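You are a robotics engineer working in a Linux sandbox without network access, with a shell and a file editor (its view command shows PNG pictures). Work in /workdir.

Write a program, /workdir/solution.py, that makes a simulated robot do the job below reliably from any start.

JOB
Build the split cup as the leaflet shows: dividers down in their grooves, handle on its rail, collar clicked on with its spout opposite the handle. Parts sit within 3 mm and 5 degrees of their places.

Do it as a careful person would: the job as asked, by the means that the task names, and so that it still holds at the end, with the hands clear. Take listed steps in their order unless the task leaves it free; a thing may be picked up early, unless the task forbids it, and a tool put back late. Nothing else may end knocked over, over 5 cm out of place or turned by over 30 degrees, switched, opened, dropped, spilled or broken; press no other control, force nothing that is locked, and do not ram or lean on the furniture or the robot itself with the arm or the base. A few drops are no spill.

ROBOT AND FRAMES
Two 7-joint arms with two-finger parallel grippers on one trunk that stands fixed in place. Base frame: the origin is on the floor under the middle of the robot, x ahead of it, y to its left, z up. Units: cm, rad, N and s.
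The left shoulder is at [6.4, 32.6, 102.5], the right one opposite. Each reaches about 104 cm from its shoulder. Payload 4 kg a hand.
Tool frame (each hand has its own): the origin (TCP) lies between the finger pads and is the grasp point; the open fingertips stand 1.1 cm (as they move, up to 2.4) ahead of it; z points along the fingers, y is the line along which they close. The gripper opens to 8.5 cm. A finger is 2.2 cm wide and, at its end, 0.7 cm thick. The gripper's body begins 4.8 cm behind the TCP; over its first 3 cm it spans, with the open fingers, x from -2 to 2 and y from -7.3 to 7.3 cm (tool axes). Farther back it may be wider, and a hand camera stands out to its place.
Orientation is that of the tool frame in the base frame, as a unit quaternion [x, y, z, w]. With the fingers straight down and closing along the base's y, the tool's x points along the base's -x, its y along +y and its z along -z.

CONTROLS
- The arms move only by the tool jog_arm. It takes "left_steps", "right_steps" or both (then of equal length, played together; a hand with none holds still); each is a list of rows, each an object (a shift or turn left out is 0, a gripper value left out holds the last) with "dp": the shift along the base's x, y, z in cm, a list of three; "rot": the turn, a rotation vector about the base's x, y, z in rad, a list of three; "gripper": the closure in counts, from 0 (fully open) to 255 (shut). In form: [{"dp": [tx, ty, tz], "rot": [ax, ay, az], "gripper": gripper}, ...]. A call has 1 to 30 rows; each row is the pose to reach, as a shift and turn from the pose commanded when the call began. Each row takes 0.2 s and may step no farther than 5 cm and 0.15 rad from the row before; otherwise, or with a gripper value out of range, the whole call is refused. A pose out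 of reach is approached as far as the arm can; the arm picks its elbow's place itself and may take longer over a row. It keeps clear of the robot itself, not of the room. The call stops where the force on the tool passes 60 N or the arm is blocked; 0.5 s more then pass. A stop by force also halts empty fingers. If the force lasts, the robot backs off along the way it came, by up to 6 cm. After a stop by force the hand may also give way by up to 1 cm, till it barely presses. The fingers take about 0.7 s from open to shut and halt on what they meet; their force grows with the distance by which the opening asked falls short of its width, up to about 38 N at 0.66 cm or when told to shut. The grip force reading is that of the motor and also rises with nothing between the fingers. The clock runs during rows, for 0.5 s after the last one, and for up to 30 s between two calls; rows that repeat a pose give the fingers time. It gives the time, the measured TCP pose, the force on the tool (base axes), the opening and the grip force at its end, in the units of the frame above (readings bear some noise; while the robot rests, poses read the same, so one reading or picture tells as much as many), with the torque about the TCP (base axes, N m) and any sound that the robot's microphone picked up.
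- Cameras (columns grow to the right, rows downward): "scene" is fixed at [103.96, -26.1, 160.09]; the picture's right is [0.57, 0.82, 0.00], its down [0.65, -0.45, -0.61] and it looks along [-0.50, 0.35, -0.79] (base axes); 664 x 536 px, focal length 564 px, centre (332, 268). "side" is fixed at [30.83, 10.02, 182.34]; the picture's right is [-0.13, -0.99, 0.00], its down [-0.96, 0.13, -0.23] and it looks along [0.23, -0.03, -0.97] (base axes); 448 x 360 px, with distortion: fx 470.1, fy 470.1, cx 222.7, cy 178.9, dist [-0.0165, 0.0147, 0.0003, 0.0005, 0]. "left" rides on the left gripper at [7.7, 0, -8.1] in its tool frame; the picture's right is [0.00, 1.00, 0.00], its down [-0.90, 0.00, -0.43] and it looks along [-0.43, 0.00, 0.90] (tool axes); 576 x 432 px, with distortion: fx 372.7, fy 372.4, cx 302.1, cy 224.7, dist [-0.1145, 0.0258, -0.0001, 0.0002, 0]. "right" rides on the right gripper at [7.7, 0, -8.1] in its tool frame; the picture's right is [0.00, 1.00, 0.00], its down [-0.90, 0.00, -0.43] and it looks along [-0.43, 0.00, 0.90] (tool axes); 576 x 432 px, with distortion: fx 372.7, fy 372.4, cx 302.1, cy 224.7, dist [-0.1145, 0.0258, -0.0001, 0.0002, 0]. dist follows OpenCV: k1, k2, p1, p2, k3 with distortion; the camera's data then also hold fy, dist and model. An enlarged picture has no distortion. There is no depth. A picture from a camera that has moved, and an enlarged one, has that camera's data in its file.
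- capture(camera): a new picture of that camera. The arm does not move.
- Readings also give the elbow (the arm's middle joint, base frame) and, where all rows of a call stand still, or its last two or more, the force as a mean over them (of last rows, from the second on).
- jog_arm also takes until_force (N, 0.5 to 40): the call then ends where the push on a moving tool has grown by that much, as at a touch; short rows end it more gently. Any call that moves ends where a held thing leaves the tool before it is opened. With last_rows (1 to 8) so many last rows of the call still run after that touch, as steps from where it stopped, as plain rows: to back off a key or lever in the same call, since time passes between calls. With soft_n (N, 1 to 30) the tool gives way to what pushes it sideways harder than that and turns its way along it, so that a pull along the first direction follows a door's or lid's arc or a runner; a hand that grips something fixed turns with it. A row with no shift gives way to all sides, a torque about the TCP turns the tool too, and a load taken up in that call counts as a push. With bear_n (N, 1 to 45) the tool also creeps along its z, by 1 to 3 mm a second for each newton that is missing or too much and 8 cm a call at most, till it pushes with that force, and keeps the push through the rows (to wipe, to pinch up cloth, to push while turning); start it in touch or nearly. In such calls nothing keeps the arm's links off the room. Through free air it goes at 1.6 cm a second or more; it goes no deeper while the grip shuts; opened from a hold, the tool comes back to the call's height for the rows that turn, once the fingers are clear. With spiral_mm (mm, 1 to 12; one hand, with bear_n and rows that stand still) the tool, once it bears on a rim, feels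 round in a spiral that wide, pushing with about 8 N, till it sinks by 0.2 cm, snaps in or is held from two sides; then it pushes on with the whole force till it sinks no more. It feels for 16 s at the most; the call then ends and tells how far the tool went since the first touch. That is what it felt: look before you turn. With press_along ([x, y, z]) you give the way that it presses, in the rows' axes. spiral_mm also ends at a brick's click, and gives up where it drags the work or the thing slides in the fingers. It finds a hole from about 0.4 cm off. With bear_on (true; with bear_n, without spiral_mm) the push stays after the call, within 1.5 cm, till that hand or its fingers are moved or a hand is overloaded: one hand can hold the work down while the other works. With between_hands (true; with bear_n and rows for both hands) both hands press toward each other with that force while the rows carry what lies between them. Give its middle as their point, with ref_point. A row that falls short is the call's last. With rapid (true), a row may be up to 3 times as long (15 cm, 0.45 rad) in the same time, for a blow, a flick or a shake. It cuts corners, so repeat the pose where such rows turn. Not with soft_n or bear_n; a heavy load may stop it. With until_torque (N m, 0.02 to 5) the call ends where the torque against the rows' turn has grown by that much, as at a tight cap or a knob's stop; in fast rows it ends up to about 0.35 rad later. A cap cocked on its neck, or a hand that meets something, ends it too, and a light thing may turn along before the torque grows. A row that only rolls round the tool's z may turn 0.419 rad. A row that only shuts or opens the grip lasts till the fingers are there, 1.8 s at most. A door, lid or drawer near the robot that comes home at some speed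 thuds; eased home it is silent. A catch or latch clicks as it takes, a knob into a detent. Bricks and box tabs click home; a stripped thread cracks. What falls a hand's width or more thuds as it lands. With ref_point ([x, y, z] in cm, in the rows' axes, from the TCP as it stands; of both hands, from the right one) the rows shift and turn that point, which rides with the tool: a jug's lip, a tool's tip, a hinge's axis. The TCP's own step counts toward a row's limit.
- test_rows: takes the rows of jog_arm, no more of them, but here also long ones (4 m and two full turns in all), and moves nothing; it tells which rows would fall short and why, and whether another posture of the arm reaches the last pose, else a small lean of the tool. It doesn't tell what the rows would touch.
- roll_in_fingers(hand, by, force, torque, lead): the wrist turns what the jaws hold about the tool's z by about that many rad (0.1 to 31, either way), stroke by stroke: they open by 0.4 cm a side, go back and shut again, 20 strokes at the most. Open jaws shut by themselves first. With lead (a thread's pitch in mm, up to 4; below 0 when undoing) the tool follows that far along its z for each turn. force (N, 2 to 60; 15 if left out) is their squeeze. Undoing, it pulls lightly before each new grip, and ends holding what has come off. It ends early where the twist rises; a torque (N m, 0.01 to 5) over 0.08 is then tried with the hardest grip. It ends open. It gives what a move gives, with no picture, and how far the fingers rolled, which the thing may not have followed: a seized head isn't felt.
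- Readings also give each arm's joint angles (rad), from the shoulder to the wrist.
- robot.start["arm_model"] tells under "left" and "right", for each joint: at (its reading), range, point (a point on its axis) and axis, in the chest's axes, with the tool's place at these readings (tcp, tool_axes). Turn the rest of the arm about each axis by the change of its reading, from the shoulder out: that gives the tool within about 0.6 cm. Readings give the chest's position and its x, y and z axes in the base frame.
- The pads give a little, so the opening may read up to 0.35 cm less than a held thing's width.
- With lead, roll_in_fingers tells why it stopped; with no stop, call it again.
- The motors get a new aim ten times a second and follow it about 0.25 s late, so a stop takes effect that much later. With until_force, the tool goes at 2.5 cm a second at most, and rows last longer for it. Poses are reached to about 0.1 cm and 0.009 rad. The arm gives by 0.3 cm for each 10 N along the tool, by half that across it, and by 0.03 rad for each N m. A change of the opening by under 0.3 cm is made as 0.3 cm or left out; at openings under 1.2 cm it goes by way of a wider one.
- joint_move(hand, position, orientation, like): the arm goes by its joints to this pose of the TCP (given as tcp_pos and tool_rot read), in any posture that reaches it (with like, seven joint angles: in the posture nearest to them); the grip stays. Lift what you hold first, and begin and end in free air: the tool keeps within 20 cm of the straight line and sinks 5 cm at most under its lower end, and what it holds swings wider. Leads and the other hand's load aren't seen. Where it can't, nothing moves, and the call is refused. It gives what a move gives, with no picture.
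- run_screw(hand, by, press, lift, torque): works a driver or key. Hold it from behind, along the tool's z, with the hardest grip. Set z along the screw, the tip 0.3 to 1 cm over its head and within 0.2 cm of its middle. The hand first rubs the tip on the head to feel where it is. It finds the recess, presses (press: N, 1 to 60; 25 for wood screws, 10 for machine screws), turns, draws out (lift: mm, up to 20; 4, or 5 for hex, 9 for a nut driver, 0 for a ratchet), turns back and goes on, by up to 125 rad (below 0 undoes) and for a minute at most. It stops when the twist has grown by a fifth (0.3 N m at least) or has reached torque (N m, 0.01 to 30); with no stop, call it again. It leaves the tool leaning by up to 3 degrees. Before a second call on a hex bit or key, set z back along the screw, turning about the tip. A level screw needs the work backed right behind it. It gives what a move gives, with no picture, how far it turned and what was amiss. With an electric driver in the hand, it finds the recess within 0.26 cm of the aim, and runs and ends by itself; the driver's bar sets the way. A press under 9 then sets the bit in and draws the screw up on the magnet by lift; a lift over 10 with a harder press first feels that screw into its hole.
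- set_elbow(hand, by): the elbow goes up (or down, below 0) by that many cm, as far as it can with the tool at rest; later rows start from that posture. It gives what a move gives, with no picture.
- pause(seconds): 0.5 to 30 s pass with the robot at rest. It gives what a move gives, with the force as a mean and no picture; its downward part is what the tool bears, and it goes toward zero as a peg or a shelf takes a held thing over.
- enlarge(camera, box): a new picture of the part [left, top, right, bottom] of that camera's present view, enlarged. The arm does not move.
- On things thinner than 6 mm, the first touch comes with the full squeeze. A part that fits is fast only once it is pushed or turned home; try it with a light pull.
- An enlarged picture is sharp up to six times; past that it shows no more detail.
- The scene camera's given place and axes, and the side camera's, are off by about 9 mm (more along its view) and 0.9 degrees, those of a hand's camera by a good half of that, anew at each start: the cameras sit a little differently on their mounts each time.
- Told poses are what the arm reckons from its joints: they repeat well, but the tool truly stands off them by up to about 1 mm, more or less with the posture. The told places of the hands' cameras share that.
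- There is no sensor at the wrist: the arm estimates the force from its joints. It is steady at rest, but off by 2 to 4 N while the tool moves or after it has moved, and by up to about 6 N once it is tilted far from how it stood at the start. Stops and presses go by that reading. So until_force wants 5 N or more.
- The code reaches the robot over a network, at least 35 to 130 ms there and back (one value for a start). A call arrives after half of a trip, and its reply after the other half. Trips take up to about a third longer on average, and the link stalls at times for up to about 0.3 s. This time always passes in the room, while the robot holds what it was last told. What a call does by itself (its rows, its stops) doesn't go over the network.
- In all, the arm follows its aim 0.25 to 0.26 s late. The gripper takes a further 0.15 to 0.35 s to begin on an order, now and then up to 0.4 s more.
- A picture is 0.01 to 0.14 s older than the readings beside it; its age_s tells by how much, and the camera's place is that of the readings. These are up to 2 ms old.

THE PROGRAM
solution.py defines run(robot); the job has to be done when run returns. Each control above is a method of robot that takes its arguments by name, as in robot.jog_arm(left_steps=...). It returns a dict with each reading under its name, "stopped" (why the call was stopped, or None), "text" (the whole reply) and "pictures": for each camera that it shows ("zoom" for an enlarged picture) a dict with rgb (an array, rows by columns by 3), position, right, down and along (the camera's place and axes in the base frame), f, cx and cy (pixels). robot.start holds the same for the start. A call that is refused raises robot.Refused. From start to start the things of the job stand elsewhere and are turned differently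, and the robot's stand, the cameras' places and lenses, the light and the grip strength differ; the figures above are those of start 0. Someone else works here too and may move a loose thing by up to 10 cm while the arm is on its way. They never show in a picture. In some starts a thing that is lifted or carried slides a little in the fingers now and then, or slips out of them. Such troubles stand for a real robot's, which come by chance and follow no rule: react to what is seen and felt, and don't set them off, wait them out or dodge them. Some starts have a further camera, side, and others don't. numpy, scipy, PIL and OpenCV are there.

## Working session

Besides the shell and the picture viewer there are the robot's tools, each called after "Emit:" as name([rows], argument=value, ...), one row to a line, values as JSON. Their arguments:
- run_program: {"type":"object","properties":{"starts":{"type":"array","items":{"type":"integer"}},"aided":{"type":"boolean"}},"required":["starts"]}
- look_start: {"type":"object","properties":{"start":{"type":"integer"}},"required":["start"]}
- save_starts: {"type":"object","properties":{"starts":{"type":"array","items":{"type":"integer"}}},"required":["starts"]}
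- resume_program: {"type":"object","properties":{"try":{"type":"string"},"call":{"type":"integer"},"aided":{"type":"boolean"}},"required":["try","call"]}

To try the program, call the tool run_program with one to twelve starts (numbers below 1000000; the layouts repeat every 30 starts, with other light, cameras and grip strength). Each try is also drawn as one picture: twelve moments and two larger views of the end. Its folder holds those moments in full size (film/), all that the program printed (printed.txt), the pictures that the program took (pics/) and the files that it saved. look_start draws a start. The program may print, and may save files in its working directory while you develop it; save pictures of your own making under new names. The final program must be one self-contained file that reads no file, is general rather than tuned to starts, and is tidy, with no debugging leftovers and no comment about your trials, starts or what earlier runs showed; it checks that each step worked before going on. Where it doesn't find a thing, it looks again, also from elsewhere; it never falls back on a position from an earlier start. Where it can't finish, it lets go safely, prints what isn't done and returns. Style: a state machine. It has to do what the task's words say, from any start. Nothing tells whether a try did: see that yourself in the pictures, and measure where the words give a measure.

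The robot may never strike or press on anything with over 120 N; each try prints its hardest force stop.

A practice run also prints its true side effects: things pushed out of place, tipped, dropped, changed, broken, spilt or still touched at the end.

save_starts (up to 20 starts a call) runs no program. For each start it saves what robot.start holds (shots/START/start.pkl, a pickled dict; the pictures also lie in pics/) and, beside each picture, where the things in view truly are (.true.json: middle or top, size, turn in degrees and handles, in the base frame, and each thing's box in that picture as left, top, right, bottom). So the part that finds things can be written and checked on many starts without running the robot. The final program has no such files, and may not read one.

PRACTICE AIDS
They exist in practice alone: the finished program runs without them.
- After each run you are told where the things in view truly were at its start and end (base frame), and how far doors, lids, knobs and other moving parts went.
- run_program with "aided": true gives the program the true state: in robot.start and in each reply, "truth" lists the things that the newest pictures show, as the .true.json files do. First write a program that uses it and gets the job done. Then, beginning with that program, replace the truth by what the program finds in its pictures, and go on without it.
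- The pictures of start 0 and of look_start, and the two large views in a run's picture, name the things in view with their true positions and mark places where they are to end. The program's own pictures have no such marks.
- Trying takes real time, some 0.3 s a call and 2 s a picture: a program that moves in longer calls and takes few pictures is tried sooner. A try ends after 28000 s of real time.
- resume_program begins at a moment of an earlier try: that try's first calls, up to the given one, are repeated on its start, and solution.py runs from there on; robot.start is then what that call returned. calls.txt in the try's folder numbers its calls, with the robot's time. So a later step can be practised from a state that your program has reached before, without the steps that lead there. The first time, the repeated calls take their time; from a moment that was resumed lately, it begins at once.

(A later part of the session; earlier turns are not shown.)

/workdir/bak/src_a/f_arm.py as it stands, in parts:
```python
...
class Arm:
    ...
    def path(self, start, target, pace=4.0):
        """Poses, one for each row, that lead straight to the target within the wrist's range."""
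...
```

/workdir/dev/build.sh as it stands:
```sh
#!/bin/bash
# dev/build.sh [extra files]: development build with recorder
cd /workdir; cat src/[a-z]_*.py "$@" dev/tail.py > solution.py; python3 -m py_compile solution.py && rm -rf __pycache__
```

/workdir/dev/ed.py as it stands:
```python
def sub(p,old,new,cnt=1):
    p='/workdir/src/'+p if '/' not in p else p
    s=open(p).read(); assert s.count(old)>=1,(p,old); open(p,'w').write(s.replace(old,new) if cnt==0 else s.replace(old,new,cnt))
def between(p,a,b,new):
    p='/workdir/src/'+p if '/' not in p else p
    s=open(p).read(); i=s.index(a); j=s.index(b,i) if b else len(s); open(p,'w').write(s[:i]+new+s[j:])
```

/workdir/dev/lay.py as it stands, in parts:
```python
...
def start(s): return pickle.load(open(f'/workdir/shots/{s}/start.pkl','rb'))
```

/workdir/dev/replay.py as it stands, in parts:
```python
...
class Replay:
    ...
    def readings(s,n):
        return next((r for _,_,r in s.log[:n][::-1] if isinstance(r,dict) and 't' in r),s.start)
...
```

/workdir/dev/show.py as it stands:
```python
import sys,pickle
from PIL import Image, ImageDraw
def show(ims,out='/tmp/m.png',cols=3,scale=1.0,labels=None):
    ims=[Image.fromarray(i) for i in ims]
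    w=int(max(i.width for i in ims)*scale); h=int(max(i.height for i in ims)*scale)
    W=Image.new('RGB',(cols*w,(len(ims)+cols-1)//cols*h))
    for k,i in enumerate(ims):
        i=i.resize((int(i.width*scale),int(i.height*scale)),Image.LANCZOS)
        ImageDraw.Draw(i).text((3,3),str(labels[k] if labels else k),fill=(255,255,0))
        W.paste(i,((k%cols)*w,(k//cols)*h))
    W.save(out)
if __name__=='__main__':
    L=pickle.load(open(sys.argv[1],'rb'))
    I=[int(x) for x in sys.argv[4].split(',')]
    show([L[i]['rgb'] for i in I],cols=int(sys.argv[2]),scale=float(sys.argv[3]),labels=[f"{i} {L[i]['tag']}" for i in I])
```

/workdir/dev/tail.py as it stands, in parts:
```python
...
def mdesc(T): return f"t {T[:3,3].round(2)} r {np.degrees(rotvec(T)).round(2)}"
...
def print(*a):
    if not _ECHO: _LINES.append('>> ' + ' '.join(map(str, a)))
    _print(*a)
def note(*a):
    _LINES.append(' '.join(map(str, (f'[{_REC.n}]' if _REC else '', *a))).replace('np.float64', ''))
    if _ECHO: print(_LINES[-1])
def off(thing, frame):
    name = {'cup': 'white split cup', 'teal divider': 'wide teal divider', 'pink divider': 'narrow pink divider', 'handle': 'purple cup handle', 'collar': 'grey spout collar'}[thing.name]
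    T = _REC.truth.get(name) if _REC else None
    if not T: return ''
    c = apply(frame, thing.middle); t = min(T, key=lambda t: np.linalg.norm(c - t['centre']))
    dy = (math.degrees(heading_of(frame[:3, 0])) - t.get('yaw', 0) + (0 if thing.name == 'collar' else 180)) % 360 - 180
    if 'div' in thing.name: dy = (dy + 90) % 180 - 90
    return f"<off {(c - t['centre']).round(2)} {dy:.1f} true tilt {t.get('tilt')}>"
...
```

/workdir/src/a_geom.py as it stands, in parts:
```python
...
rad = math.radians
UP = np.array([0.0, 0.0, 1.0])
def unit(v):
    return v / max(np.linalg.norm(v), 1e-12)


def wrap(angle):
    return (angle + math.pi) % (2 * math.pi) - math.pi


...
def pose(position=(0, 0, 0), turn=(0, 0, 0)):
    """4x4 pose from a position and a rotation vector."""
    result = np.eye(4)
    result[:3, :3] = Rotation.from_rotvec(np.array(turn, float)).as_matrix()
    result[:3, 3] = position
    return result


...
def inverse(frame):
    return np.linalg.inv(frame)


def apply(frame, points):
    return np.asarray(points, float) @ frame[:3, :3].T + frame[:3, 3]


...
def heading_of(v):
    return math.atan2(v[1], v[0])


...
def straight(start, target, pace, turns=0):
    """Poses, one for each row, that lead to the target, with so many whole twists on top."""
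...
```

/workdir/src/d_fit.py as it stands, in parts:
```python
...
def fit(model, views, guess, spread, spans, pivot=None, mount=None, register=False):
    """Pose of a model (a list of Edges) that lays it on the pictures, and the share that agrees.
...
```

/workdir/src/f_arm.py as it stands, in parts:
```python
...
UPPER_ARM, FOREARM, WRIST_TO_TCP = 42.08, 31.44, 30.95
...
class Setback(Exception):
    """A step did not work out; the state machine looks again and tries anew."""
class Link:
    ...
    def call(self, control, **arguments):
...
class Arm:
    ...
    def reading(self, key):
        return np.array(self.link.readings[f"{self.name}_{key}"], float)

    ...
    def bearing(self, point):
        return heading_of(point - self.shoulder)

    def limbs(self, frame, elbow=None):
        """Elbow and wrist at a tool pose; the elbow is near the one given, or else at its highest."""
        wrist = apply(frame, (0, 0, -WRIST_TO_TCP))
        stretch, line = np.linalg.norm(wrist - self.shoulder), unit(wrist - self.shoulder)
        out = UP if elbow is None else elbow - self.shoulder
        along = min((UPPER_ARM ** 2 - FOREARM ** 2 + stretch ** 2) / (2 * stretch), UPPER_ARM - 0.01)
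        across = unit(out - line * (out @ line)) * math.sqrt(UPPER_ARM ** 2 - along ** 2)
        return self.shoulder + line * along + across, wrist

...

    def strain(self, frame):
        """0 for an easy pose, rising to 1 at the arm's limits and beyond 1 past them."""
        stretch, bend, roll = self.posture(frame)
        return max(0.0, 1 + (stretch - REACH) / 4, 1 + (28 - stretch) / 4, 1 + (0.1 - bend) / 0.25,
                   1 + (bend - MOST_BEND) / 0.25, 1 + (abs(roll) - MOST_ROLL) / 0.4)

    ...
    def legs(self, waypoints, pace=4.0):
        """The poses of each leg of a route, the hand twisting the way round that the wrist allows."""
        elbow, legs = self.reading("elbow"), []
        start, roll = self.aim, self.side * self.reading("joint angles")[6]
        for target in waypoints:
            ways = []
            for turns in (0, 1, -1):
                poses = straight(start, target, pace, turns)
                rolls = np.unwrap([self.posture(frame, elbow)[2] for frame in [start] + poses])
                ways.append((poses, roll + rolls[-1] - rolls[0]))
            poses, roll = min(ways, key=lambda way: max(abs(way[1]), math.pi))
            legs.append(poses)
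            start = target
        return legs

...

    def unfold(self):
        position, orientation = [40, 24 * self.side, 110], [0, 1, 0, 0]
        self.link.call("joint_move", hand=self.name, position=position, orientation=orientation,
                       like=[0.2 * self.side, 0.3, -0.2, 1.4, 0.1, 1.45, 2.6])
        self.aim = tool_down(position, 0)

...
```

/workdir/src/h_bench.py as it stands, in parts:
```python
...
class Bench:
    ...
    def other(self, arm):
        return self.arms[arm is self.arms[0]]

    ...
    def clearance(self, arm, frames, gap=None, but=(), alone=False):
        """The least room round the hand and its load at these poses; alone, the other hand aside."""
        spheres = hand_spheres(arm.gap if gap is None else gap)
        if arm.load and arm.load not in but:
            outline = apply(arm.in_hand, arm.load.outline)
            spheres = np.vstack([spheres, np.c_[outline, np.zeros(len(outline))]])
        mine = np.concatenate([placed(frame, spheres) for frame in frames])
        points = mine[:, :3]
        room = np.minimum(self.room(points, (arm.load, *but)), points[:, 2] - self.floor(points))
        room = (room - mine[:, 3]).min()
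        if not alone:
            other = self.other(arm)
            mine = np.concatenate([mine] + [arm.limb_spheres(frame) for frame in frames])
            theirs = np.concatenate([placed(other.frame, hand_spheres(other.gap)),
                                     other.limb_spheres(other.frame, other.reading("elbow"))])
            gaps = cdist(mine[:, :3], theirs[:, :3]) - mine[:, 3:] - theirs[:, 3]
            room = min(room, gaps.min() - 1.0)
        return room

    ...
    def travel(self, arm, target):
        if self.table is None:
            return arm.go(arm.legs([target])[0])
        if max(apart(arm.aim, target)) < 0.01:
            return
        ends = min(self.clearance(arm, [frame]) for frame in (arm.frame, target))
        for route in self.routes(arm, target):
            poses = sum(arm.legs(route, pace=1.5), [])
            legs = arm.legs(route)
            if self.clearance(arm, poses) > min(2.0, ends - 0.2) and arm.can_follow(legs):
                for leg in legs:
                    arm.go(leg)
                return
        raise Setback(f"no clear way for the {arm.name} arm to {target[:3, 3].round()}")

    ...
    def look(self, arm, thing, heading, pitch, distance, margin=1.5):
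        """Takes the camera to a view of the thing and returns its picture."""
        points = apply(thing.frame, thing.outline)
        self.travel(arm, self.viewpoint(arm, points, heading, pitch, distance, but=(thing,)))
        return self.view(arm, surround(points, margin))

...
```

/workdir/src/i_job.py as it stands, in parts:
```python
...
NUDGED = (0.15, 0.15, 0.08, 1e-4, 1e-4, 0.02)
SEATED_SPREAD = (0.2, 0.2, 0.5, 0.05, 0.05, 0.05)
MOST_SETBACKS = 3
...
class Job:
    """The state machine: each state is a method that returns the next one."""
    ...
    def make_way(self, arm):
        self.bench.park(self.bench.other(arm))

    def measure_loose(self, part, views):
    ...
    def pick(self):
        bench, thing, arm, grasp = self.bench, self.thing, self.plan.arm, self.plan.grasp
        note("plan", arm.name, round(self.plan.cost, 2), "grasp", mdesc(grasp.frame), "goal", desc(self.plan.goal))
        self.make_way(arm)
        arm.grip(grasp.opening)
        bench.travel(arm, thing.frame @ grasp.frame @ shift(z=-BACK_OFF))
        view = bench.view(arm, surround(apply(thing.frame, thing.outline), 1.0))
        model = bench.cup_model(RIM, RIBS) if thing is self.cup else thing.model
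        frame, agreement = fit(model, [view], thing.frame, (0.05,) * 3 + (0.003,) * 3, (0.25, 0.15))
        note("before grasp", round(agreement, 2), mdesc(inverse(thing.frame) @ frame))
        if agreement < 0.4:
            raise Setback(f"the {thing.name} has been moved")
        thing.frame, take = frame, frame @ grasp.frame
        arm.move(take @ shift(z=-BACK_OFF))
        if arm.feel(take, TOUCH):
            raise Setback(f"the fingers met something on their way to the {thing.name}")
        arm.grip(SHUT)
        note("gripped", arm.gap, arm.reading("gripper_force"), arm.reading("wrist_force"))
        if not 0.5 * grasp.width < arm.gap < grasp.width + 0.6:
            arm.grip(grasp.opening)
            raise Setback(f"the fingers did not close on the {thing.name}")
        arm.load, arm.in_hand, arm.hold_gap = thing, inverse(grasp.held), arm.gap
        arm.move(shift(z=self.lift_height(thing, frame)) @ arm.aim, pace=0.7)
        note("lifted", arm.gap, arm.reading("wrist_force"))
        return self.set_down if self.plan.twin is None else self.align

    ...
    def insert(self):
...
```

Emit:
run_program(starts=[30], aided=true)

```text
start 30: the program ran to its end; ended at 429 s after 314 calls; force stops 0; side effects: none; picture: runs/019_start30/film.png
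truly, at the start (base frame, cm): white split cup middle [65.1, 11.1, 80.2], turned -109.0 degrees; narrow pink divider middle [57.2, 42.4, 82.2], turned -90.0 degrees; wide teal divider middle [57.1, 30.8, 82.2], turned -90.0 degrees; wide teal divider middle [65.7, 42.4, 82.2], turned -90.0 degrees; narrow pink divider middle [65.6, 30.8, 82.2], turned -90.0 degrees; purple cup handle middle [55.7, -16.7, 79.4], turned -80.0 degrees; grey spout collar middle [67.2, -19.9, 78.2], turned -25.0 degrees; cup parts board middle [59.7, -12.1, 76.4], turned -89.0 degrees; divider stand middle [61.1, 36.6, 77.6], turned -90.0 degrees
truly, at the end (base frame, cm): white split cup middle [56.3, 6.5, 80.2], turned -113.0 degrees; narrow pink divider middle [58.9, 6.0, 81.7], turned 67.0 degrees; wide teal divider middle [57.3, 6.6, 81.7], turned 67.0 degrees; wide teal divider middle [55.6, 7.4, 81.7], turned 67.0 degrees; narrow pink divider middle [54.1, 8.0, 81.7], turned 67.0 degrees; purple cup handle middle [53.8, 0.8, 79.9], turned -113.0 degrees; grey spout collar middle [67.2, -19.9, 78.2], turned -25.0 degrees; cup parts board middle [59.7, -12.1, 76.4], turned -89.0 degrees; kitchen scale tare button middle [78.9, -45.5, 78.1], slid to -0.0 (shut 0.0, open 0.2); kitchen scale middle [87.5, -40.0, 77.1], turned -90.0 degrees; white stir stick middle [97.4, -14.8, 82.5], turned -103.0 degrees; measuring jug middle [99.7, -16.5, 82.2], turned 133.0 degrees; gold paint cup middle [98.4, -3.0, 80.6], turned -90.0 degrees; gold stir stick middle [98.1, -1.1, 83.1], turned -173.0 degrees; empty mixing cup middle [105.0, -34.5, 80.6], turned -90.0 degrees; split cup leaflet middle [82.5, 12.0, 89.5], turned -90.0 degrees
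truly, parts that move: kitchen scale tare button slides from 0 (shut) to 2 (open) mm: -0 at the start, -0 to -0 on the way, -0 at the end
setback in pick: the collar has been moved
setback in survey: no clear way for the left arm to [ 47.  -3. 115.]
setback in survey: no clear way for the left arm to [ 49.  -6. 116.]
not done: collar
cpu 31
```

```bash
cd /workdir && sed -n '/STATE locate/,$p' runs/019_start30/notes.txt | grep -v -e coarse -e STATE | cut -c1-215
```

```text
[92] loose teal divider [(0.91), (0.28), (0.33), (0.22)] [57.18 30.78 76.63] yaw 89.6 tilt 0.0 <off [ 0.09 -0.02 -0.3 ] -0.4 true tilt 0>
[92] plan left 0.0 grasp t [-0.    0.   11.15] r [  0. 180.   0.] goal [56.84  6.78 76.41] yaw -113.7 tilt 0.0
[96] before grasp 0.9 t [0.02 0.04 0.01] r [0.04 0.01 0.2 ]
[99] gripped 0.24 26.1 [-1.7 -3.5  3.4]
[100] lifted 0.24 [-1.3  0.2  0. ]
[110] cup 0.93 t [ 0.04  0.1  -0.16] r [-0.    0.   -0.34] <off [-0.03  0.05 -0.1 ] -0.0 true tilt 0>
[110] held 0.99 moved t [-0.05  0.    0.03] r [-0.07  0.06  0.35] to seat t [-0.12 -0.1  11.3 ] r [0.25 0.12 0.29] <off [ 0.05  0.06 -0.28] 0.3 true tilt 0>
[114] cup 0.93 t [ 0.02  0.   -0.03] r [-0.    0.    0.01] <off [-0.03  0.03 -0.13] -0.0 true tilt 0>
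[114] held 1.0 moved t [ 0.02 -0.03 -0.04] r [-0.1  -0.13  0.11] to seat t [-0.05  0.04  8.53] r [ 0.24 -0.07 -0.18] <off [ 0.05  0.02 -0.27] -0.2 true tilt 0>
[116] lower 6.8 False t [0.   0.05 6.73] r [ 0.24 -0.07 -0.18] [-0.2 -0.9  3.6] [0.17 0.   0.13]
[117] lower -0.3 False t [-0.06  0.04 -0.04] r [ 0.24 -0.07 -0.18] [-1.7 -2.3 10.2] [ 0.33 -0.16  0.21]
[121] cup 0.93 t [-0.01  0.02 -0.07] r [-0.   -0.   -0.11] <off [-0.02  0.03 -0.2 ] -0.1 true tilt 0>
[121] check [(0.92), (0.75), (0.67)] t [0.   0.09 0.  ] r [ 0.36 -0.17 -0.19] <off [-0.01 -0.02 -0.27] -0.3 true tilt 0>
[132] loose teal divider [(0.8), (0.25), (0.28), (0.13)] [65.71 42.55 76.73] yaw 89.4 tilt 0.1 <off [ 0.02  0.15 -0.19] -0.6 true tilt 0>
[132] plan left 0.31 grasp t [-0.    0.   11.15] r [  0. 180.   0.] goal [55.3   7.41 76.15] yaw -114.1 tilt 0.0
[136] before grasp 0.93 t [-0.02  0.08 -0.  ] r [ 0.07 -0.03  0.23]
[139] gripped 0.24 25.4 [-1.  -1.3  3.4]
[140] lifted 0.24 [-0.6 -2.9 -0.1]
[150] cup 0.87 t [-0.   -0.03  0.04] r [-0.   -0.   -0.24] <off [-0.05  0.05 -0.16] -0.3 true tilt 0>
[150] held 1.0 moved t [-0.16 -0.01 -0.04] r [ 0.1  -0.36  0.03] to seat t [-0.24  0.03 10.98] r [ 0.36 -0.39  0.14] <off [-0.01 -0.01 -0.25] -0.2 true tilt 1>
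[154] cup 0.85 t [-0.02 -0.01 -0.01] r [-0.    0.    0.11] <off [-0.04  0.07 -0.17] -0.2 true tilt 0>
[154] held 1.0 moved t [ 0.03 -0.01  0.01] r [ 0.   -0.27 -0.09] to seat t [-0.02 -0.03  8.55] r [-0.05 -0.25 -0.47] <off [-0.02  0.   -0.29] 0.3 true tilt 0>
[156] lower 6.8 False t [-0.06 -0.02  6.72] r [ 0.13  0.04 -0.06] [-2.4 -1.7  3.6] [ 0.17 -0.14  0.21]
[157] lower -0.3 False t [-0.02  0.02 -0.01] r [ 0.2  -0.28  0.1 ] [-1.1 -1.9  8.3] [0.19 0.08 0.12]
[161] cup 0.85 t [ 0.05  0.19 -0.01] r [-0.   -0.    0.94] <off [-0.08 -0.06 -0.17] -0.3 true tilt 0>
[161] check [(0.81), (0.6), (0.53)] t [-0.05  0.16 -0.  ] r [ 0.61 -0.06  0.15] <off [ 0.04  0.02 -0.25] -0.1 true tilt 0>
[172] loose pink divider [(0.77), (0.26), (0.18), (0.25)] [57.16 42.52 76.67] yaw 89.6 tilt 0.0 <off [ 0.06  0.12 -0.25] -0.4 true tilt 0>
[172] plan left 0.44 grasp t [-0.    0.   11.15] r [  0. 180.   0.] goal [58.61  5.94 76.18] yaw -113.3 tilt 0.0
[176] before grasp 0.96 t [0.02 0.07 0.  ] r [0.02 0.02 0.33]
[179] gripped 0.24 26.0 [-0.6 -2.1  3.5]
[180] lifted 0.24 [-0.7 -2.6  0.1]
[190] cup 0.82 t [-0.05  0.04  0.02] r [-0.   -0.   -0.18] <off [-0.03 -0.03 -0.15] -0.5 true tilt 0>
[190] held 0.95 moved t [-0.23 -0.05 -0.07] r [-0.18 -0.13 -0.01] to seat t [-0.31 -0.03 11.07] r [ 0.11  0.09 -0.04] <off [ 0.05  0.06 -0.26] -0.5 true tilt 0>
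[194] cup 0.8 t [-0.01  0.01 -0.01] r [-0.   -0.   -0.09] <off [-0.01 -0.02 -0.16] -0.6 true tilt 0>
[194] held 0.95 moved t [-0.01 -0.02 -0.04] r [-0.09 -0.05 -0.19] to seat t [-0.11 -0.03  8.5 ] r [ 0.02  0.04 -0.14] <off [-0.01  0.08 -0.33] -0.7 true tilt 0>
[196] lower 6.8 False t [-0.04 -0.02  6.76] r [ 0.02  0.04 -0.14] [-0.5 -2.2  2.4] [0.35 0.05 0.19]
[197] lower -0.3 False t [-0.09  0.11 -0.07] r [ 0.11 -0.02 -0.14] [-3.  -1.2  8.2] [ 0.3  -0.14  0.18]
[201] cup 0.75 t [ 0.   -0.34 -0.01] r [-0.   -0.   -0.81] <off [-0.04  0.01 -0.17] -0.4 true tilt 0>
[201] check [(0.95), (0.8), (0.79)] t [-0.08  0.08  0.  ] r [ 0.22 -0.1   0.53] <off [ 0.04  0.02 -0.24] 0.2 true tilt 0>
[211] loose pink divider [(0.84), (0.29), (0.22), (0.29)] [65.65 30.92 76.69] yaw 89.7 tilt 0.2 <off [ 0.03  0.12 -0.24] -0.3 true tilt 0>
[211] plan left 0.43 grasp t [-0.    0.   11.15] r [  0. 180.   0.] goal [53.65  8.19 76.18] yaw -114.4 tilt 0.0
[215] before grasp 1.0 t [-0.04  0.07  0.  ] r [ 0.17 -0.05  0.12]
[218] gripped 0.24 26.0 [-1.6 -1.7  4.3]
[219] lifted 0.24 [-2.8 -2.3 -0.1]
[229] cup 0.75 t [ 0.02 -0.02  0.03] r [-0.   -0.   -0.43] <off [-0.07  0.01 -0.14] -0.8 true tilt 0>
[229] held 0.96 moved t [-0.14  0.02  0.1 ] r [0.06 0.11 0.1 ] to seat t [-0.21  0.07 11.11] r [0.04 0.27 0.26] <off [-0.03 -0.05 -0.2 ] 0.4 true tilt 0>
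[233] cup 0.71 t [-0.   -0.01 -0.  ] r [-0.   -0.    0.01] <off [-0.08  0.01 -0.14] -0.8 true tilt 0>
[233] held 0.91 moved t [ 0.03 -0.01 -0.02] r [-0.06 -0.37 -0.07] to seat t [-0.08 -0.03  8.52] r [-0.03 -0.1  -0.24] <off [-0.07  0.   -0.3 ] -0.0 true tilt 0>
[235] lower 6.8 False t [-0.09 -0.02  6.74] r [-0.03 -0.1  -0.24] [-1.5 -2.3  4.3] [ 0.37 -0.18  0.21]
[236] lower -0.3 False t [-0.01  0.09 -0.04] r [ 0.17 -0.23 -0.24] [-2.8  0.6  7.4] [-0.07 -0.03  0.15]
[240] cup 0.68 t [ 0.02  0.5  -0.02] r [-0.   -0.    1.67] <off [-0.03 -0.02 -0.16] 0.9 true tilt 0>
[240] check [(0.99), (0.72), (0.73)] t [-0.08  0.25 -0.  ] r [1.02 0.39 0.75] <off [ 0.09 -0.01 -0.24] 1.6 true tilt 0>
[249] loose handle [(0.96), (0.32), (0.16), (0.22)] [ 55.35 -15.01  76.79] yaw -79.9 tilt 0.2 <off [-0.08  0.12 -0.11] 0.1 true tilt 0>
[249] plan right 0.0 grasp t [2.3  0.   4.95] r [  0. 180.   0.] goal [54.43  2.3  77.29] yaw -113.1 tilt 0.0
[253] before grasp 0.96 t [-0.01 -0.05 -0.02] r [-0.09  0.06 -0.04]
[256] gripped 1.59 31.3 [0.2 2.2 1.2]
[257] lifted 1.59 [-1.7  0.4 -2.3]
[261]    ! test_rows ["left hand would fall short: row 11, 12, 13, 14 (row 11: the arm would meet the robot's body; short by 3.1 cm and 4.835 rad; another posture of the arm"]
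[262]    ! test_rows ['left hand would fall short: row 11, 12, 13, 14, 15, 16, 17 (row 11: joint 6, 7 at its end (1 is at the shoulder); short by 0.2 cm and 0.087 rad; anoth']
[271] cup 0.62 t [ 0.01 -0.08  0.14] r [-0.    0.   -0.25] <off [-0.11  0.   -0.02] 0.6 true tilt 0>
[271] held 0.93 moved t [-0.06 -0.01  0.08] r [-0.39  0.86  0.1 ] to seat t [-0.1   0.08  7.96] r [-0.25  0.63  0.48] <off [-0.07  0.09 -0.13] 0.1 true tilt 0>
[275] cup 0.64 t [0.02 0.01 0.02] r [-0.    0.   -0.06] <off [-0.11 -0.02 -0.  ] 0.6 true tilt 0>
[275] held 0.91 moved t [0.02 0.02 0.04] r [ 0.07 -0.02  0.01] to seat t [0.21 0.07 5.52] r [0.24 0.2  0.14] <off [-0.03  0.13 -0.03] -0.3 true tilt 0>
[278] cup 0.62 t [-0.02 -0.04 -0.02] r [-0.    0.    0.02] <off [-0.13  0.01 -0.02] 0.6 true tilt 0>
[278] held 0.97 moved t [-0.04 -0.02 -0.07] r [ 0.25 -0.13  0.25] to seat t [-0.06 -0.02  5.47] r [ 0.15 -0.25  0.37] <off [-0.11  0.16 -0.09] -0.1 true tilt 1>
[280] lower 3.75 False t [-0.06  0.    3.75] r [-0.27  0.16  0.21] [-0.3  0.9  0.3] [-0.16  0.11  0.39]
[281] lower -0.3 False t [-0.1   0.02 -0.11] r [-0.05  0.29  0.37] [-1.1  0.9  1.5] [-0.06 -0.12  0.06]
[285] cup 0.61 t [-0.1   0.05  0.08] r [-0.   -0.    0.15] <off [-0.14 -0.01  0.06] -0.3 true tilt 0>
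[285] check [(0.97), (0.97), (0.96)] t [-0.12  0.06 -0.09] r [ 0.62  1.51 -0.13] <off [ 0.03  0.2  -0.03] -0.4 true tilt 1>
[294] loose collar [(0.89)] [ 68.08 -20.35  76.44] yaw 155.4 tilt 9.1 <off [ 0.2  -0.13 -0.36] 0.4 true tilt 9>
[294] plan right 1.14 grasp t [-3.87  1.76  3.91] r [142.39  99.7  -12.46] goal [56.39  7.01 83.4 ] yaw 66.7 tilt 0.0
[299] before grasp 0.38 t [-0.02 -0.01  0.05] r [-0.01 -0.06  0.02]
>> setback in pick: the collar has been moved
[302]    ! test_rows ['left hand would fall short: row 11, 12 (row 11: joint 6 at its end (1 is at the shoulder); short by 2.2 cm and 2.95 rad; another posture of the arm re']
[303]    ! test_rows ['left hand would fall short: row 12, 13, 14 (row 12: joint 6 at its end (1 is at the shoulder); short by 2.2 cm and 2.95 rad; another posture of the ar']
[304]    ! test_rows ['left hand would fall short: row 12, 13, 14 (row 12: joint 6 at its end (1 is at the shoulder); short by 2.2 cm and 2.95 rad; another posture of the ar']
[305]    ! test_rows ['left hand would fall short: row 12, 13, 14 (row 12: joint 6 at its end (1 is at the shoulder); short by 2.2 cm and 2.95 rad; another posture of the ar']
[306]    ! test_rows ['left hand would fall short: row 11, 12, 13, 14, 15, 16 (row 11: joint 6, 7 at its end (1 is at the shoulder); short by 0.3 cm and 0.209 rad; another p']
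[307]    ! test_rows ['left hand would fall short: row 7, 8 (row 7: joint 6, 7 at its end (1 is at the shoulder); short by 3.6 cm and 0.017 rad; another posture of the arm r']
>> setback in survey: no clear way for the left arm to [ 47.  -3. 115.]
[309]    ! test_rows ["left hand would fall short: row 11, 12 (row 11: the arm would meet the robot's body; short by 3.7 cm and 4.869 rad; another posture of the arm reaches"]
[310]    ! test_rows ["left hand would fall short: row 12, 13, 14 (row 12: the arm would meet the robot's body; short by 3.7 cm and 4.869 rad; another posture of the arm rea"]
[311]    ! test_rows ["left hand would fall short: row 12, 13, 14 (row 12: the arm would meet the robot's body; short by 3.7 cm and 4.869 rad; another posture of the arm rea"]
[312]    ! test_rows ["left hand would fall short: row 12, 13, 14 (row 12: the arm would meet the robot's body; short by 3.7 cm and 4.869 rad; another posture of the arm rea"]
[313]    ! test_rows ['left hand would fall short: row 11, 12, 13, 14, 15, 16 (row 11: joint 6, 7 at its end (1 is at the shoulder); short by 0.2 cm and 0.279 rad; another p']
[314]    ! test_rows ['left hand would fall short: row 3, 7, 8 (row 3: joint 6, 7 at its end (1 is at the shoulder); short by 0.7 cm and 0.0 rad; another posture of the arm ']
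>> setback in survey: no clear way for the left arm to [ 49.  -6. 116.]
>> not done: collar
>> cpu 31
```

```bash
cd /workdir && cat > dev/joints.py <<'E'
import sys; sys.path.insert(0,'/workdir/dev')
from replay import *
from scipy.spatial.transform import Rotation as Ro
np.set_printoptions(suppress=True,precision=2,linewidth=200)
R=Replay(sys.argv[1]); h=sys.argv[2]; a,b=map(int,sys.argv[3].split('-')); last=None
for n in range(a,b+1):
    r=R.readings(n); q=np.array(r[h+'_joint angles'])
    if last is not None and np.abs(q-last).max()<0.25: continue
    last=q; M=Ro.from_quat(r[h+'_tool_rot']).as_matrix()
    print(n,q,'tcp',np.round(r[h+'_tcp_pos']),'head',round(np.degrees(np.arctan2(-M[1,0],-M[0,0]))),'tilt',round(np.degrees(np.arccos(-M[2,2]))),'elbow',np.round(r[h+'_elbow']))
print(R.start['arm_model'][h]['range'])
E
python3 dev/joints.py 019 left 2-314; python3 dev/dbg.py 019 294,299 3 1.0
```

```text
2 [ 0.06  0.1  -0.22  1.58  0.02  1.46  2.86] tcp [ 40.  24. 110.] head 0 tilt 0 elbow [ 10.  33. 144.]
4 [ 0.57  0.38 -0.38  1.13  0.31  1.51  2.23] tcp [ 45.  -0. 114.] head 0 tilt 13 elbow [ 19.  25. 142.]
6 [ 0.21  0.41 -0.34  1.16  0.25  1.4   2.61] tcp [ 56.  14. 112.] head 0 tilt 13 elbow [ 22.  30. 141.]
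8 [-0.08  0.16 -0.25  1.42  0.14  1.37  2.7 ] tcp [ 50.  30. 114.] head 15 tilt 13 elbow [ 12.  34. 144.]
20 [ 0.44  0.34 -0.3   1.66  0.56  0.94  1.96] tcp [ 52.   9. 101.] head 11 tilt 25 elbow [ 19.  28. 142.]
24 [ 0.37  0.81 -0.21  0.79  0.24  1.54  1.74] tcp [ 63.   8. 100.] head 50 tilt 5 elbow [ 35.  22. 132.]
27 [ 0.52  1.03 -0.04  0.46  0.28  1.75  1.22] tcp [65.  7. 97.] head 81 tilt 15 elbow [ 38.  16. 124.]
30 [ 0.26  0.51 -0.02  1.67 -0.18  0.54  0.37] tcp [62. 14. 93.] head 151 tilt 25 elbow [ 26.  28. 139.]
33 [ 0.43  0.91  0.29  0.74 -0.23  1.51 -0.6 ] tcp [67. 12. 95.] head -159 tilt 0 elbow [ 36.  20. 128.]
36 [ 0.36  0.92  0.4   0.81 -0.48  1.5  -1.3 ] tcp [67. 14. 94.] head -109 tilt 10 elbow [ 38.  22. 128.]
39 [ 0.25  0.56  0.44  1.52 -0.8   1.08 -1.52] tcp [62. 21. 97.] head -64 tilt 28 elbow [ 28.  28. 138.]
45 [ 0.23  0.67  0.01  1.35 -0.17  1.02  0.37] tcp [61. 16. 92.] head 151 tilt 10 elbow [ 32.  28. 135.]
46 [ 0.21  0.82 -0.27  1.18  0.2   1.18  1.42] tcp [61. 13. 88.] head 71 tilt 0 elbow [ 36.  27. 131.]
53 [ 0.32  0.7  -0.28  1.5   0.21  0.97  1.35] tcp [52.  9. 86.] head 65 tilt 0 elbow [ 32.  25. 135.]
58 [ 0.47  0.31  0.33  1.78 -0.12  1.06 -0.69] tcp [46. 24. 96.] head -146 tilt 0 elbow [ 18.  27. 142.]
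59 [ 0.59  0.09  0.86  1.81 -0.07  1.27 -2.91] tcp [ 39.  39. 104.] head 3 tilt 0 elbow [ 10.  31. 144.]
60 [ 0.73  0.69  2.02  1.74 -0.61  1.71 -3.06] tcp [ 36.  46. 108.] head 70 tilt 0 elbow [ 27.  16. 135.]
86 [ 1.22  1.03  1.91  1.99 -1.11  1.28 -2.64] tcp [50. 28. 96.] head 23 tilt 22 elbow [ 20.  -1. 124.]
89 [ 1.04  0.65  1.32  1.72 -0.6   1.07 -0.58] tcp [54. 28. 97.] head -123 tilt 14 elbow [ 20.  11. 136.]
90 [ 0.54  0.58  0.58  1.39 -0.17  1.24  1.58] tcp [57. 27. 97.] head 90 tilt 8 elbow [ 26.  22. 138.]
103 [ 0.93  0.81  1.09  1.16 -0.7   1.53 -0.88] tcp [57.  9. 98.] head -128 tilt 0 elbow [ 25.   9. 131.]
104 [ 0.95  0.84  1.13  1.11 -0.74  1.57 -1.16] tcp [57.  7. 99.] head -114 tilt 0 elbow [ 25.   8. 130.]
117 [ 0.95  0.94  1.01  1.31 -0.79  1.3  -1.09] tcp [57.  7. 87.] head -114 tilt 0 elbow [ 27.   6. 127.]
125 [ 0.86  0.98  1.66  1.7  -1.07  1.22 -2.73] tcp [60. 37. 96.] head 27 tilt 21 elbow [ 30.   7. 125.]
129 [ 0.57  0.75  1.1   1.39 -0.59  1.17 -0.68] tcp [63. 38. 97.] head -112 tilt 14 elbow [ 31.  18. 133.]
130 [ 0.17  0.79  0.46  0.96 -0.18  1.43  1.56] tcp [66. 39. 97.] head 101 tilt 8 elbow [ 36.  29. 132.]
135 [-0.02  0.81  0.32  1.05 -0.25  1.31  1.89] tcp [66. 43. 92.] head 89 tilt 0 elbow [ 37.  34. 131.]
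142 [-0.04  0.77  0.33  0.81 -0.23  1.59  1.85] tcp [ 66.  43. 102.] head 90 tilt 0 elbow [ 35.  35. 133.]
143 [ 0.88  0.71  0.92  1.12 -0.54  1.54 -1.09] tcp [ 56.   9. 102.] head -122 tilt 0 elbow [ 24.  12. 134.]
157 [ 0.94  0.86  0.89  1.38 -0.68  1.22 -1.14] tcp [55.  7. 87.] head -114 tilt 0 elbow [ 26.   7. 129.]
165 [ 1.05  0.85  1.72  1.96 -0.96  1.07 -2.7 ] tcp [52. 37. 96.] head 28 tilt 21 elbow [ 23.   6. 130.]
169 [ 0.68  0.53  1.03  1.69 -0.38  0.98 -0.79] tcp [55. 38. 97.] head -110 tilt 14 elbow [ 23.  20. 138.]
170 [ 0.15  0.56  0.3   1.35 -0.02  1.24  1.46] tcp [58. 39. 97.] head 103 tilt 8 elbow [ 28.  30. 138.]
175 [-0.06  0.61  0.21  1.43 -0.14  1.11  1.87] tcp [57. 43. 92.] head 90 tilt 0 elbow [ 30.  35. 137.]
182 [-0.08  0.53  0.19  1.24 -0.1   1.39  1.84] tcp [ 57.  43. 102.] head 90 tilt 0 elbow [ 27.  35. 139.]
183 [ 0.73  0.72  0.7   1.   -0.44  1.55 -1.07] tcp [ 58.   9. 102.] head -128 tilt 0 elbow [ 27.  15. 134.]
184 [ 0.78  0.78  0.77  0.92 -0.51  1.6  -1.36] tcp [ 59.   6. 102.] head -113 tilt 0 elbow [ 28.  13. 132.]
197 [ 0.79  0.88  0.66  1.2  -0.52  1.22 -1.3 ] tcp [59.  6. 87.] head -114 tilt 0 elbow [ 29.  10. 129.]
205 [ 1.04  0.79  1.45  1.74 -0.88  0.99 -2.95] tcp [59. 28. 96.] head 23 tilt 22 elbow [ 22.   7. 132.]
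208 [ 0.61  0.62  0.73  1.41 -0.29  1.06 -0.89] tcp [62. 28. 97.] head -123 tilt 14 elbow [ 27.  19. 136.]
209 [0.21 0.75 0.11 0.99 0.06 1.4  1.41] tcp [65. 27. 97.] head 91 tilt 8 elbow [ 34.  28. 133.]
222 [ 0.8   0.64  0.65  1.26 -0.38  1.36 -1.19] tcp [54.  9. 98.] head -122 tilt 0 elbow [ 24.  15. 136.]
236 [ 0.83  0.75  0.61  1.45 -0.46  1.08 -1.26] tcp [54.  8. 87.] head -115 tilt 0 elbow [ 26.  12. 133.]
242 [ 1.01  0.54  1.8   1.8  -0.53  1.49 -2.85] tcp [ 40.  38. 105.] head 33 tilt 0 elbow [ 19.  15. 138.]
243 [ 0.7   0.72  2.05  1.74 -0.64  1.74 -3.02] tcp [ 36.  46. 108.] head 70 tilt 0 elbow [ 28.  16. 134.]
265 [ 1.27  0.99  2.55  2.03 -0.53  1.96 -3.05] tcp [ 26.  28. 106.] head 70 tilt 0 elbow [ 18.  -0. 125.]
266 [ 1.72  0.68  2.41  2.03 -0.43  1.64 -2.22] tcp [ 26.  28. 106.] head -8 tilt 0 elbow [  4.   6. 135.]
267 [ 1.72  1.26  2.24  1.93 -1.28  1.55 -2.61] tcp [ 43.   3. 102.] head -9 tilt 32 elbow [  1.  -7. 115.]
287 [ 0.67  0.78  2.1   1.74 -0.67  1.81 -2.96] tcp [ 36.  46. 108.] head 70 tilt 0 elbow [ 30.  16. 132.]
[[-3.05433, 3.05433], [-2.19911, 2.19911], [-3.05433, 3.05433], [0.03491, 2.53073], [-3.05433, 3.05433], [-2.04204, 2.04204], [-3.05433, 3.05433]]
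end
```

View /tmp/m.png

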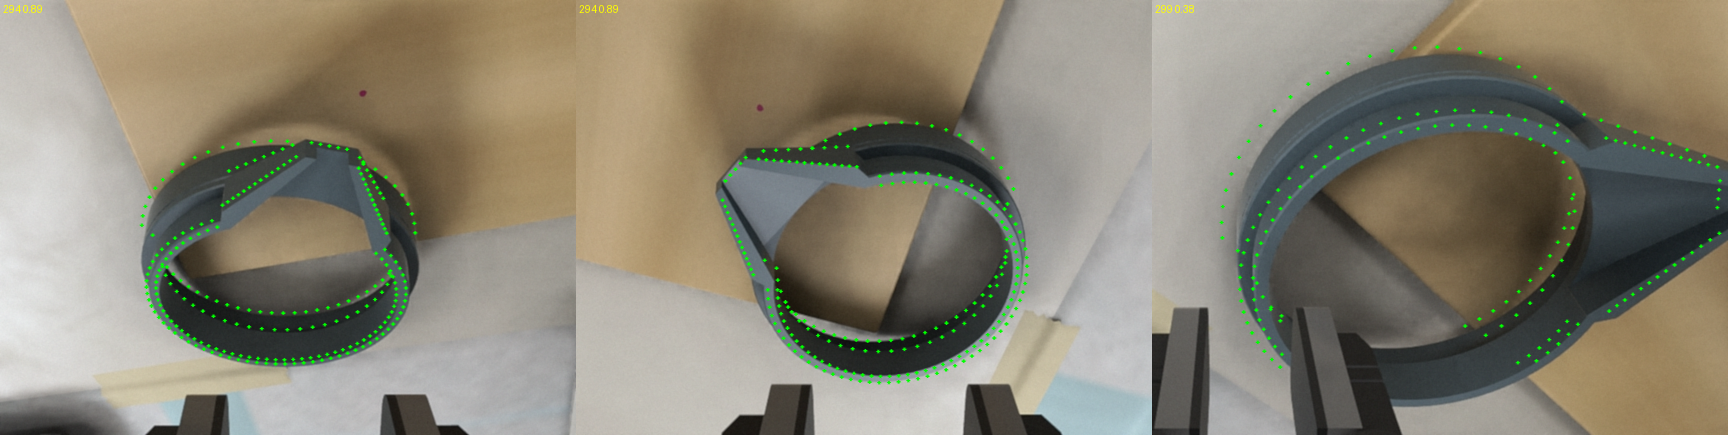

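```bash
cd /workdir && python3 - <<'E'
import sys; sys.path.insert(0,'/workdir/dev')
from ed import *
p='f_arm.py'
between(p,'    def limbs(self','    def strain(self','''    def limbs(self, frame):
        """Elbow, at its highest, and wrist at a tool pose."""
        wrist = apply(frame, (0, 0, -WRIST_TO_TCP))
        stretch, line = np.linalg.norm(wrist - self.shoulder), unit(wrist - self.shoulder)
        along = min((UPPER_ARM ** 2 - FOREARM ** 2 + stretch ** 2) / (2 * stretch), UPPER_ARM - 0.01)
        across = unit(UP - line * line[2]) * math.sqrt(UPPER_ARM ** 2 - along ** 2)
        return self.shoulder + line * along + across, wrist

    def limb_spheres(self, elbow, wrist):
        points = np.vstack([np.linspace(self.shoulder, elbow, 7), np.linspace(elbow, wrist, 7)])
        return np.c_[points, np.full(len(points), 6.0)]

    def posture(self, frame):
        """Wrist's distance from the shoulder, its bend and its roll (0 in mid-range) at a pose."""
        elbow, wrist = self.limbs(frame)
        forearm = unit(wrist - elbow) @ frame[:3, :3]
        return np.linalg.norm(wrist - self.shoulder), math.acos(forearm[2]), -heading_of(forearm)

''')
between(p,'''        elbow, legs = self.reading''','''            poses, roll = min''','''        legs, start, roll = [], self.aim, self.side * self.reading("joint angles")[6]
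        roll += wrap(self.posture(start)[2] - roll)
        for target in waypoints:
            ways = []
            for turns in (0, 1, -1):
                poses = straight(start, target, pace, turns)
                rolls = np.unwrap([self.posture(frame)[2] for frame in [start] + poses])
                ways.append((poses, roll + rolls[-1] - rolls[0]))
''')
sub(p,'''    def unfold(self''','''    def raise_elbow(self):
        sag = self.limbs(self.frame)[0][2] - self.reading("elbow")[2]
        if sag > 3:
            self.link.call("set_elbow", hand=self.name, by=float(sag))

    def unfold(self''')
p='h_bench.py'
sub(p,'[arm.limb_spheres(frame) for frame in frames]','[arm.limb_spheres(*arm.limbs(frame)) for frame in frames]')
sub(p,'other.limb_spheres(other.frame, other.reading("elbow"))','other.limb_spheres(other.reading("elbow"), other.limbs(other.frame)[1])')
sub(p,'''        ends = min(''','''        arm.raise_elbow()
        ends = min(''')
p='i_job.py'
between(p,'''        frame, agreement = fit(model, [view], thing.frame''','''        if agreement < 0.4:
            raise Setback(f"the {thing.name} has been moved")''','''        for earlier in self.views:
            earlier.looseness = 3.0
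        frame, _ = fit(model, self.views + [view], thing.frame, NUDGED if thing is self.cup else LOOSE, (0.4, 0.2, 0.1))
        agreement = fit(model, [view], frame, FIXED, (0.15,))[1]
        note("before grasp", round(agreement, 2), mdesc(inverse(thing.frame) @ frame), off(thing, frame))
''')
sub(p,'SEATED_SPREAD =','''LOOSE = (0.2, 0.2, 0.2, 0.02, 0.02, 0.02)
FIXED = (0.01, 0.01, 0.01, 1e-4, 1e-4, 1e-4)
SEATED_SPREAD =''')
E
cat > dev/x_geo.py <<'E'


def _choose(self):
    bench = self.bench
    arm = bench.arms[1]
    if arm not in self.calibrated:
        self.cup.seated = True
        return self.measure_cup
    self.geo = {}
    self.make_way(arm)
    for part in (bench.collar, bench.handle):
        b = arm.bearing(part.centre)
        views = [bench.look(arm, part, b + arm.side * rad(turn), rad(pitch), 26, margin=3) for turn, pitch in ((25, 22), (85, 8))]
        part.frame = self.measure_loose(part, views)
        views += [bench.look(arm, part, b + arm.side * rad(turn), rad(pitch), d, margin=0.7) for turn, pitch, d in ((110, 35, 20), (150, -20, 18), (190, 0, 18), (240, 20, 20), (280, -15, 18), (320, 40, 22), (30, 45, 22))]
        self.geo[part.name] = views
Job.choose = _choose
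E
dev/build.sh dev/x_geo.py
```

```text
(no output)
```

Emit:
run_program(starts=[2,13], aided=true)

```text
start 2: the program ran to its end; ended at 171 s after 135 calls; force stops 0; side effects: none; picture: runs/020_start2/film.png
truly, at the start (base frame, cm): white split cup middle [71.4, 17.1, 80.2], turned -87.0 degrees; narrow pink divider middle [61.6, 47.2, 82.2], turned -87.0 degrees; wide teal divider middle [62.3, 35.6, 82.2], turned -87.0 degrees; wide teal divider middle [70.1, 47.7, 82.2], turned -87.0 degrees; narrow pink divider middle [70.8, 36.1, 82.2], turned -87.0 degrees; purple cup handle middle [58.2, 4.8, 79.4], turned -134.0 degrees; grey spout collar middle [69.5, -14.0, 78.2], turned -88.0 degrees; divider stand middle [65.9, 41.6, 77.6], turned -87.0 degrees
truly, at the end (base frame, cm): white split cup middle [71.4, 17.1, 80.2], turned -87.0 degrees; narrow pink divider middle [61.6, 47.2, 82.2], turned -87.0 degrees; wide teal divider middle [62.3, 35.6, 82.2], turned -87.0 degrees; wide teal divider middle [70.1, 47.7, 82.2], turned -87.0 degrees; narrow pink divider middle [70.8, 36.1, 82.2], turned -87.0 degrees; purple cup handle middle [58.2, 4.8, 79.4], turned -134.0 degrees; grey spout collar middle [69.5, -14.0, 78.2], turned -88.0 degrees; cup parts board middle [66.3, -4.1, 76.4], turned -85.0 degrees; kitchen scale tare button middle [83.9, -40.5, 78.1], slid to -0.0 (shut 0.0, open 0.2); split cup leaflet middle [87.5, 17.0, 89.5], turned -90.0 degrees; kitchen scale middle [92.5, -35.0, 77.1], turned -90.0 degrees; white stir stick middle [102.4, -9.8, 82.5], turned -103.0 degrees; divider stand middle [65.9, 41.6, 77.6], turned -87.0 degrees; measuring jug middle [104.7, -11.5, 82.2], turned 133.0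 degrees
truly, parts that move: kitchen scale tare button slides from 0 (shut) to 2 (open) mm: -0 at the start, -0 to -0 on the way, -0 at the end; spinner switch turns from -12 (shut) to 12 (open) degrees: -12 at the start, -12 to -12 on the way, -12 at the end
setback in _choose: no clear way for the right arm to [51.  3. 94.]
setback in survey: no clear way for the right arm to [ 47.   3. 115.]
setback in survey: no clear way for the right arm to [ 49.   6. 116.]
not done: teal divider, teal divider, pink divider, pink divider, handle, collar
cpu 25

start 13: the program ran to its end; ended at 137 s after 121 calls; force stops 0; side effects: none; picture: runs/020_start13/film.png
truly, at the start (base frame, cm): white split cup middle [69.6, -0.1, 80.2], turned -97.0 degrees; narrow pink divider middle [61.7, 31.6, 82.2], turned -90.0 degrees; wide teal divider middle [61.7, 20.0, 82.2], turned -90.0 degrees; wide teal divider middle [70.2, 31.6, 82.2], turned -90.0 degrees; narrow pink divider middle [70.2, 20.0, 82.2], turned -90.0 degrees; purple cup handle middle [58.9, -8.6, 79.4], turned -98.0 degrees; grey spout collar middle [63.0, -26.1, 78.2], turned -175.0 degrees; divider stand middle [65.7, 25.8, 77.6], turned -90.0 degrees; cup parts board middle [67.2, -20.5, 76.4], turned -90.0 degrees
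truly, at the end (base frame, cm): white split cup middle [69.6, -0.1, 80.2], turned -97.0 degrees; narrow pink divider middle [61.7, 31.6, 82.2], turned -90.0 degrees; wide teal divider middle [61.7, 20.0, 82.2], turned -90.0 degrees; wide teal divider middle [70.2, 31.6, 82.2], turned -90.0 degrees; narrow pink divider middle [70.2, 20.0, 82.2], turned -90.0 degrees; purple cup handle middle [58.9, -8.6, 79.4], turned -98.0 degrees; grey spout collar middle [63.0, -26.1, 78.2], turned -175.0 degrees; cup parts board middle [67.2, -20.5, 76.4], turned -90.0 degrees; split cup leaflet middle [87.5, 2.0, 89.5], turned -90.0 degrees; divider stand middle [65.7, 25.8, 77.6], turned -90.0 degrees
setback in _choose: no clear way for the right arm to [58. -2. 88.]
setback in survey: no clear way for the left arm to [ 47.  -3. 115.]
setback in survey: no clear way for the left arm to [ 49.  -6. 116.]
not done: teal divider, teal divider, pink divider, pink divider, handle, collar
cpu 25
```

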